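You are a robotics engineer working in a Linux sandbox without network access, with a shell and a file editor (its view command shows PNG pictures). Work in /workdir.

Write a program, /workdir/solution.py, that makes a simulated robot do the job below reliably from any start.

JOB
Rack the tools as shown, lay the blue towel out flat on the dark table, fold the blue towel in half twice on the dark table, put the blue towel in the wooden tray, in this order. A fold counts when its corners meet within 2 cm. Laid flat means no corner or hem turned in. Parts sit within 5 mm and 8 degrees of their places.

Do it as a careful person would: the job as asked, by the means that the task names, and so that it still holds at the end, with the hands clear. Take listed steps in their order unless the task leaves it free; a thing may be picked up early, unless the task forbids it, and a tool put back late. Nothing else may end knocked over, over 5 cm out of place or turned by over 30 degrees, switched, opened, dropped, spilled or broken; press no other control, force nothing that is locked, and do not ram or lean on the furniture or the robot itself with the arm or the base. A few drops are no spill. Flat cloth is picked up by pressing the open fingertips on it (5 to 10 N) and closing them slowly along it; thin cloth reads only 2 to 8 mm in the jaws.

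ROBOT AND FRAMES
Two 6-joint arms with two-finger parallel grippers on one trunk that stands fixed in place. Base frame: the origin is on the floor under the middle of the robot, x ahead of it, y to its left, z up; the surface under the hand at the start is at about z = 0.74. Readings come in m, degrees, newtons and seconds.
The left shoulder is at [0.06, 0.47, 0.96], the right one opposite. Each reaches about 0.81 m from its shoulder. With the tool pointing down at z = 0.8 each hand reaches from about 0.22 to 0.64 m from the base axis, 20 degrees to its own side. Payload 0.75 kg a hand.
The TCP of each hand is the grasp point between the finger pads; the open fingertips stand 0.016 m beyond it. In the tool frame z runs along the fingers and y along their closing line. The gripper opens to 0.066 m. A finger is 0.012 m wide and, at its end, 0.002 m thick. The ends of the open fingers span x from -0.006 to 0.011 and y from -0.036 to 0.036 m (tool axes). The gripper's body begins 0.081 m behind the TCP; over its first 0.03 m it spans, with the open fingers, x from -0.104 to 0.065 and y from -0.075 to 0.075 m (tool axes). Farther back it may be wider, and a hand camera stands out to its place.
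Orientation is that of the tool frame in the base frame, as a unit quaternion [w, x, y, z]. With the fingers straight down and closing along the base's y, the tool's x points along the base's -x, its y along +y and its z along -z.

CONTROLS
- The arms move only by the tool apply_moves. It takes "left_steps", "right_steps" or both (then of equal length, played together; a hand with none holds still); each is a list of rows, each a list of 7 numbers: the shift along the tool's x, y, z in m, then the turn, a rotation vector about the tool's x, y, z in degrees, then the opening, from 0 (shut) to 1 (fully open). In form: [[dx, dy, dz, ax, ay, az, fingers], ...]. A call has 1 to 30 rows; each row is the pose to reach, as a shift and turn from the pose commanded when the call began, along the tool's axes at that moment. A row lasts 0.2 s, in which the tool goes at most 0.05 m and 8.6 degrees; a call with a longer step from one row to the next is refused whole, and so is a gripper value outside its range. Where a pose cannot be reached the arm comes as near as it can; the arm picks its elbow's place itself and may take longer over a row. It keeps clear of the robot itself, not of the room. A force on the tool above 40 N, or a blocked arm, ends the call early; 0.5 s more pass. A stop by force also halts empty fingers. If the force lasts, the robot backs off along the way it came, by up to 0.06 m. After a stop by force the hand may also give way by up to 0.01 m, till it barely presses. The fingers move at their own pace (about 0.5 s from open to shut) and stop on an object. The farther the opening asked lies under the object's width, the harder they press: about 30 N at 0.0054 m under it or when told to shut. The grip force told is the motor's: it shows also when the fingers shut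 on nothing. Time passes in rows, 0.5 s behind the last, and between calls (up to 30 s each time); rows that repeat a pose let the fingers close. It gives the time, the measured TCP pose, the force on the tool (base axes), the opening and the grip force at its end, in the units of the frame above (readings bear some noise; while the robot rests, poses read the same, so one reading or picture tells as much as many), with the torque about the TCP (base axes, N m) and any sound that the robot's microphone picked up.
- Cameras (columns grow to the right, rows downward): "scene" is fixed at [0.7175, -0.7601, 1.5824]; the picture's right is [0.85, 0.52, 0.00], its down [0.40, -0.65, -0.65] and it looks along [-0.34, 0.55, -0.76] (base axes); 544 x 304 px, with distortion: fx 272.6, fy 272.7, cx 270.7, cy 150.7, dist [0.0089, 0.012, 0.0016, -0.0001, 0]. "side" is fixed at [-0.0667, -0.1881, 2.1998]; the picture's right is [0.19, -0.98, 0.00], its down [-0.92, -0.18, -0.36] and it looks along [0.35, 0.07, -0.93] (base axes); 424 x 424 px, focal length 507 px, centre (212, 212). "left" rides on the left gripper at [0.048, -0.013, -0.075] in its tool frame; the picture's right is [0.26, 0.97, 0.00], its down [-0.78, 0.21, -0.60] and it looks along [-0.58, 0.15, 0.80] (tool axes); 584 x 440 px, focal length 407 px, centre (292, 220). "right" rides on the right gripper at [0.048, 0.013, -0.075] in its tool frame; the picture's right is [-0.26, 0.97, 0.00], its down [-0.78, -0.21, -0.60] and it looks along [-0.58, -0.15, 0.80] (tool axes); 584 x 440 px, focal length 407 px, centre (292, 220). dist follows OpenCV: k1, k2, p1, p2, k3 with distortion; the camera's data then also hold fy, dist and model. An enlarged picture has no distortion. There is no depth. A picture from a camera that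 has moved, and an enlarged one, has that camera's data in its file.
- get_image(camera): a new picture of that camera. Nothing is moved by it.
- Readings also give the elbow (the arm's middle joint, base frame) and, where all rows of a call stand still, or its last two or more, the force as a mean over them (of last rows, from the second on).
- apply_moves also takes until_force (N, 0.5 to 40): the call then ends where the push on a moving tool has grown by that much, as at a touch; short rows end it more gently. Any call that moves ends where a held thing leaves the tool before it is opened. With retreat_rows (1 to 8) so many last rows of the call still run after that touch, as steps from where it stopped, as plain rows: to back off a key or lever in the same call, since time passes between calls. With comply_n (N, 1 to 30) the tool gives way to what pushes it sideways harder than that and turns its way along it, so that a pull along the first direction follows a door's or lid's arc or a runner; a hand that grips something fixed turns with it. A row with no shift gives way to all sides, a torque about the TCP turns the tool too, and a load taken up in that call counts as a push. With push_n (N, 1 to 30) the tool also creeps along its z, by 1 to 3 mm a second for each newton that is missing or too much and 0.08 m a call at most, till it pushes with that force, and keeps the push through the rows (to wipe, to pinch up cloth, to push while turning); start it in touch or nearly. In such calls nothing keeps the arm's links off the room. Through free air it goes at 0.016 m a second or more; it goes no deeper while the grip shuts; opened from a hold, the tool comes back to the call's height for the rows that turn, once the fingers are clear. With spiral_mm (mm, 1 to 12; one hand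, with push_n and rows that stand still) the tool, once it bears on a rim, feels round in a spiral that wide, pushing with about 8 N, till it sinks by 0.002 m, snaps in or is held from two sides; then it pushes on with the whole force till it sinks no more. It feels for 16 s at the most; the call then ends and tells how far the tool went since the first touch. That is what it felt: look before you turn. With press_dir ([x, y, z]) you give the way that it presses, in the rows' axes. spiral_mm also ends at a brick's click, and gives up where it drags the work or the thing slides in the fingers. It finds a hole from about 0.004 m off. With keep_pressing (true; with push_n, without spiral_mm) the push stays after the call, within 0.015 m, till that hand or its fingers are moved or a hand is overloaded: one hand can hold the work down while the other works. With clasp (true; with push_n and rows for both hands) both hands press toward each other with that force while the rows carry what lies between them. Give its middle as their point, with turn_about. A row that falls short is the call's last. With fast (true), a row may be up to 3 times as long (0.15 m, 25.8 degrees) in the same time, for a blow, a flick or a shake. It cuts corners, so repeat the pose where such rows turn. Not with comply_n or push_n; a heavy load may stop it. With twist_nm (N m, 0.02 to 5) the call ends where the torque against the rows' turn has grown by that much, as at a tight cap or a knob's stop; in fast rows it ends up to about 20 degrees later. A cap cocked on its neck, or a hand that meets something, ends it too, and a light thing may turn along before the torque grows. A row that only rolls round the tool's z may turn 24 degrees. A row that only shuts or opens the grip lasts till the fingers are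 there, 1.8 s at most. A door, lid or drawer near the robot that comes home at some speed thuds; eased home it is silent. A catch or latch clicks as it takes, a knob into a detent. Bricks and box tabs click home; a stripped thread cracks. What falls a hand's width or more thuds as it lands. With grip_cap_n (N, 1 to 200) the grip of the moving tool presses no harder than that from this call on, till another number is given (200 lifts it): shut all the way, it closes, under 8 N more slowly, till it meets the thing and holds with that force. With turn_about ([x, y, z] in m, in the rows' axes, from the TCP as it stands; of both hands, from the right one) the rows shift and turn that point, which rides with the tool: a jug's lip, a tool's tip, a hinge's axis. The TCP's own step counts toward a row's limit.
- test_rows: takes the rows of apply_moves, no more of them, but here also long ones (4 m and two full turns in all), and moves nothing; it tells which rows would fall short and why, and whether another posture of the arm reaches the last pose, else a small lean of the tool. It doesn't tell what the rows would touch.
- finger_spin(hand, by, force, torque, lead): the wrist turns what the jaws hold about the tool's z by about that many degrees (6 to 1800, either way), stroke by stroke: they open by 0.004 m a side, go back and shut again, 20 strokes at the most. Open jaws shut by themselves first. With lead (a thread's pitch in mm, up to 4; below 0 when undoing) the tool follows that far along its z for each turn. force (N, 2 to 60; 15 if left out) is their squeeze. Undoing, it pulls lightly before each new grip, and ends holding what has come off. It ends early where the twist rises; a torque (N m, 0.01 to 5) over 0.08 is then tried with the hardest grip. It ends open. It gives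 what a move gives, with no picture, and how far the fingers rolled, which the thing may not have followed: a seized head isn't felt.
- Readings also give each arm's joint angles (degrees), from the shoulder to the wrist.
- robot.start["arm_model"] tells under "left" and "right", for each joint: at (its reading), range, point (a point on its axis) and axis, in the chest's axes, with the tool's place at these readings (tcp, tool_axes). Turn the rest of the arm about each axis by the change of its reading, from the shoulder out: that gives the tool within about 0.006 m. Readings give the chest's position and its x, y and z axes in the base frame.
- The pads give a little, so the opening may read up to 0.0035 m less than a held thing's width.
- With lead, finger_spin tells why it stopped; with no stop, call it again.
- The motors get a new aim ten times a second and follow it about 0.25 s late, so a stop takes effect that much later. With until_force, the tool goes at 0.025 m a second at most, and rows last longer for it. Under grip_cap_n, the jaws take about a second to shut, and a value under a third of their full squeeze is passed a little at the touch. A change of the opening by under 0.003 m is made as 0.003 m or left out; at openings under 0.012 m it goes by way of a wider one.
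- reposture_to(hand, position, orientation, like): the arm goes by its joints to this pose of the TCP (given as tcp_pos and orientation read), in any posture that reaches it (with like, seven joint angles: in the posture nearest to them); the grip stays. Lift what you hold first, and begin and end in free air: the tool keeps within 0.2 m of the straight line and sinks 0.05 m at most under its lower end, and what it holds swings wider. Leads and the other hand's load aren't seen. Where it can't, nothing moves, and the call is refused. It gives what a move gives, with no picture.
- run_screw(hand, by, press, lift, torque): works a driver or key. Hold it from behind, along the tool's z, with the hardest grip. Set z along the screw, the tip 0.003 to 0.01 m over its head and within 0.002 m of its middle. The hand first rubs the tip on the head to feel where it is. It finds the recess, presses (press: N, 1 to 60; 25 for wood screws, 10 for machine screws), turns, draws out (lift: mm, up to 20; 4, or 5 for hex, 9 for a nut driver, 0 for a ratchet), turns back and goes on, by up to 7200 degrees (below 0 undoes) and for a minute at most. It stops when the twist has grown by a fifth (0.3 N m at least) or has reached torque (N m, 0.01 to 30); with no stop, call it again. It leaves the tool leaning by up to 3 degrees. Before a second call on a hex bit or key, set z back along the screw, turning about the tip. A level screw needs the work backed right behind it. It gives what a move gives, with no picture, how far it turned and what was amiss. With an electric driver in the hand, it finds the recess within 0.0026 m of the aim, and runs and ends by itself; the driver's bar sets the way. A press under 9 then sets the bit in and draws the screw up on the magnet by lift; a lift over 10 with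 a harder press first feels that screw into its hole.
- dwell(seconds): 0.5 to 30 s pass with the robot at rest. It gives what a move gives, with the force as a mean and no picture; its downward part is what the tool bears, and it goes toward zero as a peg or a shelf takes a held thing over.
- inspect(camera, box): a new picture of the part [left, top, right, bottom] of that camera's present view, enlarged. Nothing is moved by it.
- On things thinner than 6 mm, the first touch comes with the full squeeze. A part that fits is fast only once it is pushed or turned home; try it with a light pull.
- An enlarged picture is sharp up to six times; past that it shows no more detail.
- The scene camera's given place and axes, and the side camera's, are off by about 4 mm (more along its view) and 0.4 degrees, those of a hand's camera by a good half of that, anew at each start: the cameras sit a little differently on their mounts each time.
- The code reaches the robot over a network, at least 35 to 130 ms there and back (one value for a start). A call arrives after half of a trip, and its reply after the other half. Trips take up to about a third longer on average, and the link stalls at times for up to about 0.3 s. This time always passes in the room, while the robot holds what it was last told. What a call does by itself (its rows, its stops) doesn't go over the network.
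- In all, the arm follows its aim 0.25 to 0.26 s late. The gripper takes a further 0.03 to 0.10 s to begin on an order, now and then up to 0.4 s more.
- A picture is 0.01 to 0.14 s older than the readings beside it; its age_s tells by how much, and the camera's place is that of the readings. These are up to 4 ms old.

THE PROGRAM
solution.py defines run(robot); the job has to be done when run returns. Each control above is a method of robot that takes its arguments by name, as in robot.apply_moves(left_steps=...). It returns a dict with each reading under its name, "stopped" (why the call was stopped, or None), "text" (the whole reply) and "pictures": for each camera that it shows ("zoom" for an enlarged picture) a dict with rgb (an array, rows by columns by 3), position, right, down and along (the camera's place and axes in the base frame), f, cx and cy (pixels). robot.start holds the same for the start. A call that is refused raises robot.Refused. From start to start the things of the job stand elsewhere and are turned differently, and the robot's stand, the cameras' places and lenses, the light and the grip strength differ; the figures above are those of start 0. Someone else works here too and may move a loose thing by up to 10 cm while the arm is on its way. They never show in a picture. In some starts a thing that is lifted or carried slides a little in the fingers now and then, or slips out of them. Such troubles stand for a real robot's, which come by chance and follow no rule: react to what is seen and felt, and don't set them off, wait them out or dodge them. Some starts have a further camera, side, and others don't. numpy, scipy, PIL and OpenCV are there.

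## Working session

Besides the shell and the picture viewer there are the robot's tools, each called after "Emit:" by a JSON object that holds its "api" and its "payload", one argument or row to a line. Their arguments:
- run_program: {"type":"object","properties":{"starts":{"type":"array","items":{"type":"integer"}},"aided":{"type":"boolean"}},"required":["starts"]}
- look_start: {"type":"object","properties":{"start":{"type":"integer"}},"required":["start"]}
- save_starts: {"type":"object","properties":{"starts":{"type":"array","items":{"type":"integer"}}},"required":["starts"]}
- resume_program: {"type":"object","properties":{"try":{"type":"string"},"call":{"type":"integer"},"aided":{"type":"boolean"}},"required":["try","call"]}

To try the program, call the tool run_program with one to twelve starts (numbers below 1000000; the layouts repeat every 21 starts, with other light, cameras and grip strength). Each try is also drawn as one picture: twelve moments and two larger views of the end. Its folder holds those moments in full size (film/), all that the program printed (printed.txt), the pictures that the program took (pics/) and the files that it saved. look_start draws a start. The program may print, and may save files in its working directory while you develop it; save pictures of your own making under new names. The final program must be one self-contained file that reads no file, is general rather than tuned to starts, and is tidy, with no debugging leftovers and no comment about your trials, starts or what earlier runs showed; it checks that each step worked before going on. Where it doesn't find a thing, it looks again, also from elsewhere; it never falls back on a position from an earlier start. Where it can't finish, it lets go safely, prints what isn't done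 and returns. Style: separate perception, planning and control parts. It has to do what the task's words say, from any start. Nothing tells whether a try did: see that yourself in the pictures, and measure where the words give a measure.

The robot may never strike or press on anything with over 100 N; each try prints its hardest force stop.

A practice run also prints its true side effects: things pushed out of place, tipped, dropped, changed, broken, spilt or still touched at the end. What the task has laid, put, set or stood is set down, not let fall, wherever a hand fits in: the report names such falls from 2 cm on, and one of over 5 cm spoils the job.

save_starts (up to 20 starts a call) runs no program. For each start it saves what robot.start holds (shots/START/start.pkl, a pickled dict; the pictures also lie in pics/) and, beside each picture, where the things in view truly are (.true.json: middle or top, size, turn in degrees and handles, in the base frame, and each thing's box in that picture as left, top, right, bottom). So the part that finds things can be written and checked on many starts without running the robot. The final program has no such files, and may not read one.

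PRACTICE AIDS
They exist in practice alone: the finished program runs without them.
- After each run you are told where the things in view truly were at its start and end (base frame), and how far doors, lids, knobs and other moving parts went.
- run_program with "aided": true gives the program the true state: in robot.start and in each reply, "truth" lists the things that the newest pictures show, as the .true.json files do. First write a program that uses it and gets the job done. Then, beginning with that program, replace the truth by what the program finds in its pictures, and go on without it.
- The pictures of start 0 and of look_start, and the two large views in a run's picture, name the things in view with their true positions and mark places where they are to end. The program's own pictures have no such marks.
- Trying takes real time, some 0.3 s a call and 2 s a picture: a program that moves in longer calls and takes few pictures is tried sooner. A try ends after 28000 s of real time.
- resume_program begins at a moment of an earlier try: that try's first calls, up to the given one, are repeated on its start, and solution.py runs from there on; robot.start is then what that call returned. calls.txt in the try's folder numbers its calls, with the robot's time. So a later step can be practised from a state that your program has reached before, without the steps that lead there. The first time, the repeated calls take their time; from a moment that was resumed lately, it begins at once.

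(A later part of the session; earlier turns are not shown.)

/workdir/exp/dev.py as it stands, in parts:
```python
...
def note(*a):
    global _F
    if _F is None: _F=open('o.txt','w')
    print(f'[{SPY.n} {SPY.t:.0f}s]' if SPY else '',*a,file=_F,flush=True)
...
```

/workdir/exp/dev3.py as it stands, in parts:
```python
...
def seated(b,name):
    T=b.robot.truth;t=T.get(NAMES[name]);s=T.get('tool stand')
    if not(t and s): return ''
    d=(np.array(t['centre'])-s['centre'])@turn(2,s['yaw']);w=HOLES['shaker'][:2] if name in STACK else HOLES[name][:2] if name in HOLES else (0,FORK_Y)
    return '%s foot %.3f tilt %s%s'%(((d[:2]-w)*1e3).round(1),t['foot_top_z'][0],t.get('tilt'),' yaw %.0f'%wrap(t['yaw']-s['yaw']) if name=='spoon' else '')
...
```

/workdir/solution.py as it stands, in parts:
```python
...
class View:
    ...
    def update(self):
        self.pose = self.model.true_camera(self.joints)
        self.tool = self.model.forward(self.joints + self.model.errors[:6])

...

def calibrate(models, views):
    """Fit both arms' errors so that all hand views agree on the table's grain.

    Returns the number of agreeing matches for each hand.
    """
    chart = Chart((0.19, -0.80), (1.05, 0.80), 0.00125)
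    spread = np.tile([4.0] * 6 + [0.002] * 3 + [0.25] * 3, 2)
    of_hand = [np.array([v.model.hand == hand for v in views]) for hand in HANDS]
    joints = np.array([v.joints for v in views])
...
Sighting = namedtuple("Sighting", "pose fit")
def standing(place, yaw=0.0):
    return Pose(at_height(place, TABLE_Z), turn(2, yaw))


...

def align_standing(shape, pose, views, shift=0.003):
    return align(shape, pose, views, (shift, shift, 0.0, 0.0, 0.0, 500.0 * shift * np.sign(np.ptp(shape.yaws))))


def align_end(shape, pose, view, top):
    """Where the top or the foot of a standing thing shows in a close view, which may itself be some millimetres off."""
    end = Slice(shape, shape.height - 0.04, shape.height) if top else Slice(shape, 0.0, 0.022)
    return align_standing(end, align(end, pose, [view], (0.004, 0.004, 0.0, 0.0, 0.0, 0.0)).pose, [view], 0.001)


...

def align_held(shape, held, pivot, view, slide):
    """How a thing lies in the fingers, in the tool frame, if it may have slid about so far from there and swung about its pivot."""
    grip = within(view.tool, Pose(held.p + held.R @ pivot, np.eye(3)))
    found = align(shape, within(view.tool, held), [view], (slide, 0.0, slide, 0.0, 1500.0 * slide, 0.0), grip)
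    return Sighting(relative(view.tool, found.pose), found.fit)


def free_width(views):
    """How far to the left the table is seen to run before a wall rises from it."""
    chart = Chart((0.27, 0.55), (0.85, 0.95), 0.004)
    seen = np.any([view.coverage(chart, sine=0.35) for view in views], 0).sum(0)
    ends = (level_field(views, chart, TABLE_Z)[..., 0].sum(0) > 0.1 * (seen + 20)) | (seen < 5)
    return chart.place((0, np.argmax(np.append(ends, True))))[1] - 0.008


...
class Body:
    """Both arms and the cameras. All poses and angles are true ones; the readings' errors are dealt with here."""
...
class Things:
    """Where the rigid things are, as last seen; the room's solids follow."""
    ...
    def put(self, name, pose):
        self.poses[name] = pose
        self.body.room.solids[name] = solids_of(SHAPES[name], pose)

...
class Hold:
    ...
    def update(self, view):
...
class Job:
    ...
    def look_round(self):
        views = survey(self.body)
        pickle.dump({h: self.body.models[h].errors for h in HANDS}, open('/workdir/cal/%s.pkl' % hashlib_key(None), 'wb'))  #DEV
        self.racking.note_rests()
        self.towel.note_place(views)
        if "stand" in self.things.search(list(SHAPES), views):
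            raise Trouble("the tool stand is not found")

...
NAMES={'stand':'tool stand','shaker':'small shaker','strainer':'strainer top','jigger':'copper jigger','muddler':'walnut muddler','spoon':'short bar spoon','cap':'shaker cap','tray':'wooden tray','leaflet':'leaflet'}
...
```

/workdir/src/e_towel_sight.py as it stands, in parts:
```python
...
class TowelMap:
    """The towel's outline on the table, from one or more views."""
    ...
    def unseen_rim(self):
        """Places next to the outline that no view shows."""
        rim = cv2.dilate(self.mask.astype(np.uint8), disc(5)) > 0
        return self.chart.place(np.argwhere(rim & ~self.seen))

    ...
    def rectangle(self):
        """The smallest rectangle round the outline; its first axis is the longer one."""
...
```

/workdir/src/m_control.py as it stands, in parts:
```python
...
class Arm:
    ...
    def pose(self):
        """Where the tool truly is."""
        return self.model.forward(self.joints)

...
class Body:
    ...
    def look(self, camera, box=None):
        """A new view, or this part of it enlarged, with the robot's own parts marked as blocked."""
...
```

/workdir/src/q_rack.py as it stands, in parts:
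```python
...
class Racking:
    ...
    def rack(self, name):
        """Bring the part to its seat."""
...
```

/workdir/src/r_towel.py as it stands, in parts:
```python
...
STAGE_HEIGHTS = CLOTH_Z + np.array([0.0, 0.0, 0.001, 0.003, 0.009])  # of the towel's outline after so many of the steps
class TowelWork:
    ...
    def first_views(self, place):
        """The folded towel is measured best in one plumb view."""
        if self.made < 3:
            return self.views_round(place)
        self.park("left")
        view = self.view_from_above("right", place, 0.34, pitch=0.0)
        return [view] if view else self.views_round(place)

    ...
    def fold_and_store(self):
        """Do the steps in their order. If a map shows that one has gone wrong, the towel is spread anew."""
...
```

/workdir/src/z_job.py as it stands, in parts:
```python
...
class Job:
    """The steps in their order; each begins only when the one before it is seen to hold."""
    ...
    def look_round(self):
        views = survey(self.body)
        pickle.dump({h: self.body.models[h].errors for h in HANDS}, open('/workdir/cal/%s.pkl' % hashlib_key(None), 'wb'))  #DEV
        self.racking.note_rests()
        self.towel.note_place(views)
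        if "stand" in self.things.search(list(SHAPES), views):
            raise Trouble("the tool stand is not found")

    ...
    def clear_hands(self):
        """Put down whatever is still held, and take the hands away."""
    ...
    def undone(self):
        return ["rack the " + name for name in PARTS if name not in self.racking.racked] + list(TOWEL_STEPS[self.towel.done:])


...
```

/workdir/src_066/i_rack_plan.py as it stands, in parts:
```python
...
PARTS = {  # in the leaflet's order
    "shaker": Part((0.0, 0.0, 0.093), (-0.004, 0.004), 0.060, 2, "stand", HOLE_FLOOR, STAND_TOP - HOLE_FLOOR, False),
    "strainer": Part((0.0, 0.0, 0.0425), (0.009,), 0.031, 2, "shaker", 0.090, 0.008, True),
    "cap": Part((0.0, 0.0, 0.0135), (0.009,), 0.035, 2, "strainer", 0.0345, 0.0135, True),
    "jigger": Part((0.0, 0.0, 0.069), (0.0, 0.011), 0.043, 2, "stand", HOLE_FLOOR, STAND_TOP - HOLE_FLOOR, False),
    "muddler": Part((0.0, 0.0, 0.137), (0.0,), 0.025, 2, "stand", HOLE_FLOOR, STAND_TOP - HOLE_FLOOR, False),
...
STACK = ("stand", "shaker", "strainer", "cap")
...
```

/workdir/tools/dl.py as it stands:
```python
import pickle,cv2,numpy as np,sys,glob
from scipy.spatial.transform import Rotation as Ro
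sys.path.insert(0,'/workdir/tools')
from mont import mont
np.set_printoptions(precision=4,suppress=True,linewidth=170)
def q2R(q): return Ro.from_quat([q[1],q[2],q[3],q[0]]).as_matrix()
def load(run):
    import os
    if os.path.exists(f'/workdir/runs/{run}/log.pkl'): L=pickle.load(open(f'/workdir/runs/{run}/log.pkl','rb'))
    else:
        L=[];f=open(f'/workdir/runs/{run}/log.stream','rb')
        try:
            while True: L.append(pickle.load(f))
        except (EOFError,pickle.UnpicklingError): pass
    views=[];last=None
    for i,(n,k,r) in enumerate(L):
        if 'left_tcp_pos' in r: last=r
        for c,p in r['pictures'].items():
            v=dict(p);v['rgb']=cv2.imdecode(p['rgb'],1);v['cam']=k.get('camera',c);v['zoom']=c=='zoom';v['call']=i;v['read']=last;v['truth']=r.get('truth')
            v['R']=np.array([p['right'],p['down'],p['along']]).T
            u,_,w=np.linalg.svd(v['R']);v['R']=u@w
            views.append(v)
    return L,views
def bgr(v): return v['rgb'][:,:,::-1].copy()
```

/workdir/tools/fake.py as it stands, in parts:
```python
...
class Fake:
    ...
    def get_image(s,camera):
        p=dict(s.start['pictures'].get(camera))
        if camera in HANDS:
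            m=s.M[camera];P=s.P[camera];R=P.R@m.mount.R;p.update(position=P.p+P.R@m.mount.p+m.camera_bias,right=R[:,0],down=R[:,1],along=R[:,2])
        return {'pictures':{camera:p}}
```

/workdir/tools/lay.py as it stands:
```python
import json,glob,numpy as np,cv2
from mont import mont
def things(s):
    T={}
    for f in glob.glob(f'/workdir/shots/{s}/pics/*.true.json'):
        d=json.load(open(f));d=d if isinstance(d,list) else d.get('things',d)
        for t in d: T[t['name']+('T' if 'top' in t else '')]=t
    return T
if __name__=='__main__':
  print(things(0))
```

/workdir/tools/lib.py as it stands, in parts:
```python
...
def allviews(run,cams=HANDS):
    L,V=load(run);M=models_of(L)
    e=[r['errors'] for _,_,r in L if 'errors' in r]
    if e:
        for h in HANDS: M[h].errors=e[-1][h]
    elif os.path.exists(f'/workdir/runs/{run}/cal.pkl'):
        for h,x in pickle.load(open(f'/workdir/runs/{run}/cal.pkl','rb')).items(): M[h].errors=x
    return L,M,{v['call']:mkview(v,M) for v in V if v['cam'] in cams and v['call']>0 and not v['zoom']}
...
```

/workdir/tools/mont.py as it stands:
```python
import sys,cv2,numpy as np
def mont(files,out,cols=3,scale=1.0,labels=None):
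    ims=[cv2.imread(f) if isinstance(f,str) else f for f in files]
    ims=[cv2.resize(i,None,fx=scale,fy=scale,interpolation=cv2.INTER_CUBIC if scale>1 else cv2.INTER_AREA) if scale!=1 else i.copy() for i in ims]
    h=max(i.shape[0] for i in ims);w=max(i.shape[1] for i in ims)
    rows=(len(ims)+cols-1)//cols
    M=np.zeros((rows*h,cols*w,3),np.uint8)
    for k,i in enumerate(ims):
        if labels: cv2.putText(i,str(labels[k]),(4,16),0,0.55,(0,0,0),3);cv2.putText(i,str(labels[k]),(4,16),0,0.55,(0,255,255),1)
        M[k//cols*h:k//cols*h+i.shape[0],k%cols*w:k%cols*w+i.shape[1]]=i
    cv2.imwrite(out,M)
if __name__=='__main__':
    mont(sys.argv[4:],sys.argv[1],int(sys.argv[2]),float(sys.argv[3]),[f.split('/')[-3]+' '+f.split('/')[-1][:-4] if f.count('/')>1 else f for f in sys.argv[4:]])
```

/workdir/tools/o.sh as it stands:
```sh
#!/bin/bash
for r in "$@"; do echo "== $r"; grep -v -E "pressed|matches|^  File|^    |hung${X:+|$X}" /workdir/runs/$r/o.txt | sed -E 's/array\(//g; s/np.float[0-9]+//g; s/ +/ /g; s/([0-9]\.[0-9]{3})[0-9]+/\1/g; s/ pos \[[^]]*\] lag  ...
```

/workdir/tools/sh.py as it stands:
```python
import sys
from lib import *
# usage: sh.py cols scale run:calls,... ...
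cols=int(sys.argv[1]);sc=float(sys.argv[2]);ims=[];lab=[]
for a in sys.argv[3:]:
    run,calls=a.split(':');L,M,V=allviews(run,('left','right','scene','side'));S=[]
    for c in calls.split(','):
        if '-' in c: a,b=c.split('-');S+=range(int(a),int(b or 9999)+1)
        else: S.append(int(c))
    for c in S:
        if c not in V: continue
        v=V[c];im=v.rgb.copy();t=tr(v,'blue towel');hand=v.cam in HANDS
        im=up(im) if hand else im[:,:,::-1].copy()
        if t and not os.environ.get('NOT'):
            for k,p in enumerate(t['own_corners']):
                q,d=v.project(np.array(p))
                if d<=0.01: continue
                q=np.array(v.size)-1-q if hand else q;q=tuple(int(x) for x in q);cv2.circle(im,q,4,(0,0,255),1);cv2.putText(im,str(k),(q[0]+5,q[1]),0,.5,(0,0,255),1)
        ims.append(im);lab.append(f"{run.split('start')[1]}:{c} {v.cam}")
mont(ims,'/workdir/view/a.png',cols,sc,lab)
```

Emit:
{"api": "resume_program", "payload": {
  "try": "051_start98",
  "call": 142,
  "aided": true
}}

```text
start 98: the program ran to its end; ended at 377 s after 93 calls; force stops 0; side effects: none; picture: runs/067_start98/film.png
truly, at the start (base frame, m): tool stand middle [0.61, 0.401, 0.766], turned 94.0 degrees; small shaker middle [0.394, 0.551, 0.789], turned 128.0 degrees; copper jigger middle [0.361, 0.415, 0.776], turned -30.0 degrees; walnut muddler middle [0.629, 0.554, 0.816], turned -174.0 degrees; short bar spoon middle [0.285, 0.377, 0.757], turned -90.0 degrees; strainer top middle [0.457, 0.412, 0.764], turned -64.0 degrees; shaker cap middle [0.456, 0.268, 0.751], turned 134.0 degrees; blue towel middle [0.626, -0.236, 0.76], its own corners [[0.63, -0.317, 0.744], [0.729, -0.297, 0.741], [0.647, -0.232, 0.798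], [0.505, -0.258, 0.741]], 23% lying open; dark table top [0.63, 0.1, 0.74], turned -90.0 degrees; wooden tray top [0.372, -0.237, 0.746], turned -88.0 degrees; wooden tray middle [0.372, -0.237, 0.755], turned -88.0 degrees; spoon rest middle [0.285, 0.382, 0.748], turned -90.0 degrees
truly, at the end (base frame, m): tool stand middle [0.61, 0.401, 0.766], turned 94.0 degrees; small shaker middle [0.394, 0.551, 0.789], turned 128.0 degrees; copper jigger middle [0.361, 0.415, 0.776], turned -30.0 degrees; walnut muddler middle [0.629, 0.554, 0.816], turned -174.0 degrees; short bar spoon middle [0.285, 0.377, 0.757], turned -90.0 degrees; strainer top middle [0.457, 0.412, 0.764], turned -64.0 degrees; shaker cap middle [0.505, 0.522, 0.751], turned 135.0 degrees; blue towel middle [0.355, -0.239, 0.75], its own corners [[0.276, -0.161, 0.752], [0.28, -0.163, 0.75], [0.276, -0.162, 0.748], [0.277, -0.165, 0.747]], 26% lying open; dark table top [0.63, 0.1, 0.74], turned -90.0 degrees; wooden tray top [0.372, -0.237, 0.746], turned -88.0 degrees; wooden tray middle [0.372, -0.237, 0.755], turned -88.0 degrees; spoon rest middle [0.285, 0.382, 0.748], turned -90.0 degrees
wall 363 cpu 4
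```

```bash
cd /workdir; W=230 tools/o.sh 067_start98 | head -60; cd tools; python - <<'EOF'
from dl import *
L,V=load('067_start98');print([(v['call'],v['cam'][0]) for v in V])
EOF
```

```text
== 067_start98
[12 251s] MAP 3 share .499 misfit .011 un 11.13 [.387 .143] [.4 .2 1.0] [293 272 743] [299 270] [299 -103] [302 -98 752] open .54
[12 251s] STAGE 2 2 [.387 .143] misfit .011 D01 7 D23 12 D03 370 D12 373 max 375
[15 260s] edge L [.425 .083] [.286 .081] [.04 .000] [0 33] [1 1]
[19 265s] surface -.001
~ L 4.6/14 [31 282s] miss [-.8 -.3 -.8] [-.2 -.2 .1] F [-2. -7. 2.] 
[34 286s] ridge L 4.6/13 R 5.3/14 [306 228 743] [312 225] [325 -62] [329 -57 752] open .43 D01 7 D23 13 D03 286 D12 287 max 291
[39 298s] ! {'R hand out of reach approached as far as the arm can': "row 15 row 15: the arm can't take that pose from this posture; short by .007 m and 2.0 degrees"}
[42 302s] down [309 -82 744] [312 -75 743] [310 -78] [319 -82] open .23 [[457. 59.] [455. -50.]]
[55 327s] MAP 3 share .254 misfit .009 un 16.58 [.200 .143] [.6 .4 .3 .3 4.0] [309 -82 745] [311 -75 743] [309 -78] [319 -82] open .26
[55 327s] STAGE 3 3 [.200 .143] misfit .009 D01 8 D23 11 D03 11 D12 4 max 11
[57 330s] again tray 1.03
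[57 330s] tray est-true [-8. -.3 0. ] tilt .0/0
[59 333s] packet edge [.487 -.001] -.000 37
[63 338s] miss [-0. .3 2. ] [-0. .3 .1] F [-9. -8. 7.] 
[75 348s] scooped .004 22.5 [302 -81 745] [305 -75 743] [303 -78] [313 -83] open .22 D01 7 D23 11 D03 12 D12 4 max 12
[79 356s] tray .004 [279 10 786] [297 16 781] [293 2 776] [291 -3 783] open .06 D01 20 D23 9 D03 18 D12 15 max 20
[82 362s] tray [276 -160 752] [280 -163 750] [276 -162 748] [277 -165 747] open .22 D01 5 D23 3 D03 7 D12 5 max 7
[91 374s] MAP 3 share .242 misfit .008 un 16.84 [.189 .141] [.6 .3 .7 .5] [276 -161 752] [280 -163 750] [276 -162 748] [277 -165 747] open .26
[93 377s] again tray 1.03
[93 377s] tray est-true [-7.9 -.5 0. ] tilt .0/0
[93 377s] STAGE 4 4 [.189 .141] misfit .008 D01 5 D23 3 D03 6 D12 5 max 6
[93 377s] DONE
[(0, 's'), (0, 'r'), (0, 'l'), (0, 's'), (3, 'r'), (5, 'r'), (8, 'l'), (9, 'r'), (12, 'r'), (28, 'l'), (32, 'r'), (34, 'r'), (38, 's'), (42, 's'), (49, 'r'), (52, 'l'), (55, 'r'), (57, 'r'), (59, 'r'), (65, 'r'), (67, 'r'), (69, 'r'), (71, 'r'), (73, 'r'), (75, 'r'), (79, 's'), (82, 's'), (87, 'r'), (89, 'r'), (91, 'r'), (93, 'r')]
```

```bash
cd /workdir/tools; rm -f ../view/a.png; python sh.py 3 0.7 067_start98:49,59,75,87,89,91 2>&1 | tail -2; cat > t_.py <<'EOF'
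from lib import *
L,M,V=allviews('067_start98')
for c,z in ((49,3),(52,3),(55,3),(87,4),(89,4),(91,4)):
    m=TowelMap([V[c]],STAGE_HEIGHTS[z]);print(c,V[c].pose.p.round(3),m.rectangle().size.round(4),len(m.unseen_rim()),m.centre.round(3))
EOF
python t_.py
```

```text
49 [ 0.376 -0.039  1.067] [0.2009 0.1429] 137 [ 0.389 -0.005]
52 [0.323 0.128 1.073] [0.2009 0.1442] 460 [ 0.396 -0.006]
55 [ 0.226 -0.132  1.104] [0.1965 0.1444] 0 [ 0.393 -0.005]
87 [ 0.338 -0.204  1.069] [0.1935 0.1408] 392 [ 0.353 -0.243]
89 [ 0.186 -0.268  1.107] [0.1917 0.1474] 345 [ 0.345 -0.233]
91 [ 0.349 -0.367  1.123] [0.1911 0.1411] 0 [ 0.352 -0.239]
```

View /workdir/view/a.png

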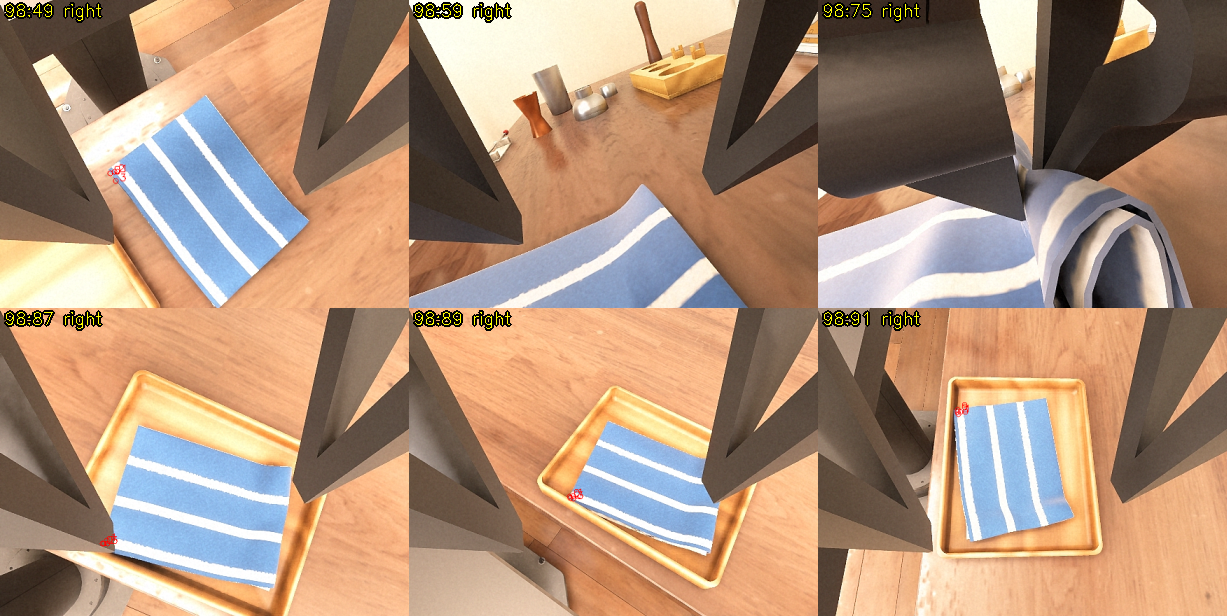

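```bash
cd /workdir; sed -i 's/self.view_from_above("right", place, 0.34, pitch=0.0)/self.view_from_above("right", place, 0.42, pitch=0.0)/' src/r_towel.py
cat > exp/j1.py <<'EOF'
TMAX=1250
def main(robot):
    job=Job(robot)
    job.look_round()
    for name in PARTS:
        try: job.racking.rack(name)
        except Trouble as e:
            note('FAIL',name,e);job.clear_hands()
            if name in STACK: break
    job.body.look('scene');note('RACKED', *[seated(job.body, n) for n in PARTS])
    job.towel.fold_and_store();note('DONE')
    job.clear_hands();print(job.undone())
EOF
tools/build.sh exp/j1.py; cat tools/fake.py | head -40; ls tools
```

```text
# kinematic stand-in for smoke tests of motion code
from lib import *
class Fake:
    class Refused(Exception): pass
    def __init__(s,n):
        s.start=pickle.load(open(f'/workdir/shots/{n}/start.pkl','rb'));s.M={h:ArmModel(h,s.start) for h in HANDS};s.t=0
        s.P={h:Pose(np.array(s.start[h+'_tcp_pos']),q2R(s.start[h+'_orientation'])) for h in HANDS};s.w=dict.fromkeys(HANDS,.066);s.thick=.004
    def rep(s):
        r={'t':s.t,'stopped':None,'pictures':{},'text':''}
        for h in HANDS:
            x,y,z,w=Rotation.from_matrix(s.P[h].R).as_quat();q=s.M[h].inverse(s.P[h])
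            r.update({h+'_tcp_pos':s.P[h].p,h+'_orientation':[w,x,y,z],h+'_force':[0,0,0],h+'_gripper_width':max(s.w[h],s.thick),h+'_finger_force':0,h+'_joint angles':np.insert(q,2,0)})
        return r
    def apply_moves(s,**k):
        for h in HANDS:
            if h+'_steps' in k:
                r=np.array(k[h+'_steps']);assert len(r)<=30;R=from_rotvec(np.vstack([[0,0,0],r[:,3:6]]));P=np.vstack([[0,0,0],r[:,:3]])
                assert length(np.diff(P,axis=0)).max()<=.05 and length(to_rotvec(np.swapaxes(R[:-1],1,2)@R[1:])).max()<=8.6,'step'
                p,R0=s.P[h];q=s.M[h].inverse(Pose(p+P@R0.T,R0@R));e=s.M[h].ease(q).min()
                if e<-3: print('UNEASY',h,e,q[np.argmin(s.M[h].ease(q))])
                s.P[h]=Pose(p+R0@P[-1],R0@R[-1]);s.w[h]=r[-1,6]*.066
        s.t+=len(r)*.2+.5;return s.rep()
    def dwell(s,seconds): s.t+=seconds;return s.rep()
    def reposture_to(s,hand,position,orientation,like): s.P[hand]=Pose(np.array(position),q2R(orientation));return s.rep()
    def get_image(s,camera):
        p=dict(s.start['pictures'].get(camera))
        if camera in HANDS:
            m=s.M[camera];P=s.P[camera];R=P.R@m.mount.R;p.update(position=P.p+P.R@m.mount.p+m.camera_bias,right=R[:,0],down=R[:,1],along=R[:,2])
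        return {'pictures':{camera:p}}
__pycache__
apex.py
ba0.py
build.sh
cov.py
crop.py
cs.py
csmoke.py
dbg.py
det.py
dl.py
e.sh
edit.py
fake.py
fin.py
fit0.py
fk.py
flat.py
free.py
hem.py
inhand.py
jl.py
kin0.py
laid.py
last.sh
lay.py
laydraw.py
lean.py
lf.py
lib.py
lint.py
loc.py
maps.py
mont.py
moved.py
moves.py
o.sh
opn.py
ov.py
pf.py
pin.py
pl.py
r.sh
ref.py
replay.py
rf.py
rg.py
sc.py
sh.py
side.py
sidee.py
sidev.py
smoke.py
sp.py
spots.py
st.py
story.py
sv2.py
sv3.py
t_.py
top.py
zc.py
zv.py
```

```bash
cd /workdir/tools; cat smoke.py
```

```text
import sys,os,pickle
n=int(sys.argv[1]);from fake import Fake
import numpy as np
d=f'/tmp/smoke_start{n}';os.makedirs(d,exist_ok=True);os.chdir(d)
g={'__name__':'sol'};exec(compile(open('/workdir/solution.py').read(),'solution.py','exec'),g)
if len(sys.argv)>2: g['variant']=lambda:int(sys.argv[2])
g['tc']=lambda robot,k=None: np.array([[.404,.097,.741],[.578,.092,.741],[.566,-.186,.784],[.35,-.2,.741]])[slice(None) if k is None else k]
F=Fake(n);g['run'](F);print('sim time',F.t)
```

```bash
cd /workdir/tools; cat > rsmoke.py <<'EOF'
import sys,os,traceback
from fake import Fake
from lay import things
import numpy as np
for n in map(int,sys.argv[1:]):
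    d=f'/tmp/smoke_start{n}';os.makedirs(d,exist_ok=True);os.chdir(d)
    g={'__name__':'sol'};exec(compile(open('/workdir/solution.py').read(),'solution.py','exec'),g);globals().update({k:v for k,v in g.items() if k not in ('__name__','sys','os','n')})
    for k in ('told','seated','offset','corners'): g[k]=lambda *a:''
    g['align_standing']=g['align_end']=lambda s,p,*a,**k:Sighting(p,.9);g['align_held']=lambda s,h,*a:Sighting(h,.9);g['calibrate']=lambda *a:0;g['free_width']=lambda v:.8;g['hashlib_key']=lambda r:'999999'
    F=Fake(n);F.truth={};F.inspect=lambda camera,box:{'pictures':{'zoom':F.get_image(camera)['pictures'][camera]}};T=things(n%21);T.update(things(n%21+21) if n%21<19 else {})
    def seek(s,name,views,area):
        t=T.get(NAMES[name])
        if t: s.put(name,standing(t['centre'][:2],t['yaw']))
        return True
    Things.seek=seek;job=Job(F);job.look_round();K=job.racking;cnt=[0]
    s0=Body.sink
    def sink(s,h,goal,force,beyond=0.):
        r=s0(s,h,goal,force,beyond)
        if beyond==.01:
            cnt[0]+=1
            if cnt[0]<=7: return PARTS[K.hold.name].depth,False
            return 0.,True
        return 0.,False
    Body.sink=sink
    for name in PARTS:
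        F.thick=PARTS[name].width;K.rack(name);print(name,round(F.t))
    job.clear_hands();print(job.undone())
EOF
python rsmoke.py 3 2>&1 | tail -12 | cut -c1-200
```

```text
shaker 237
strainer 268
cap 297
jigger 326
muddler 360
spoon 397
['lay the towel flat', 'fold it in half', 'fold it in half again', 'put it in the tray']
```

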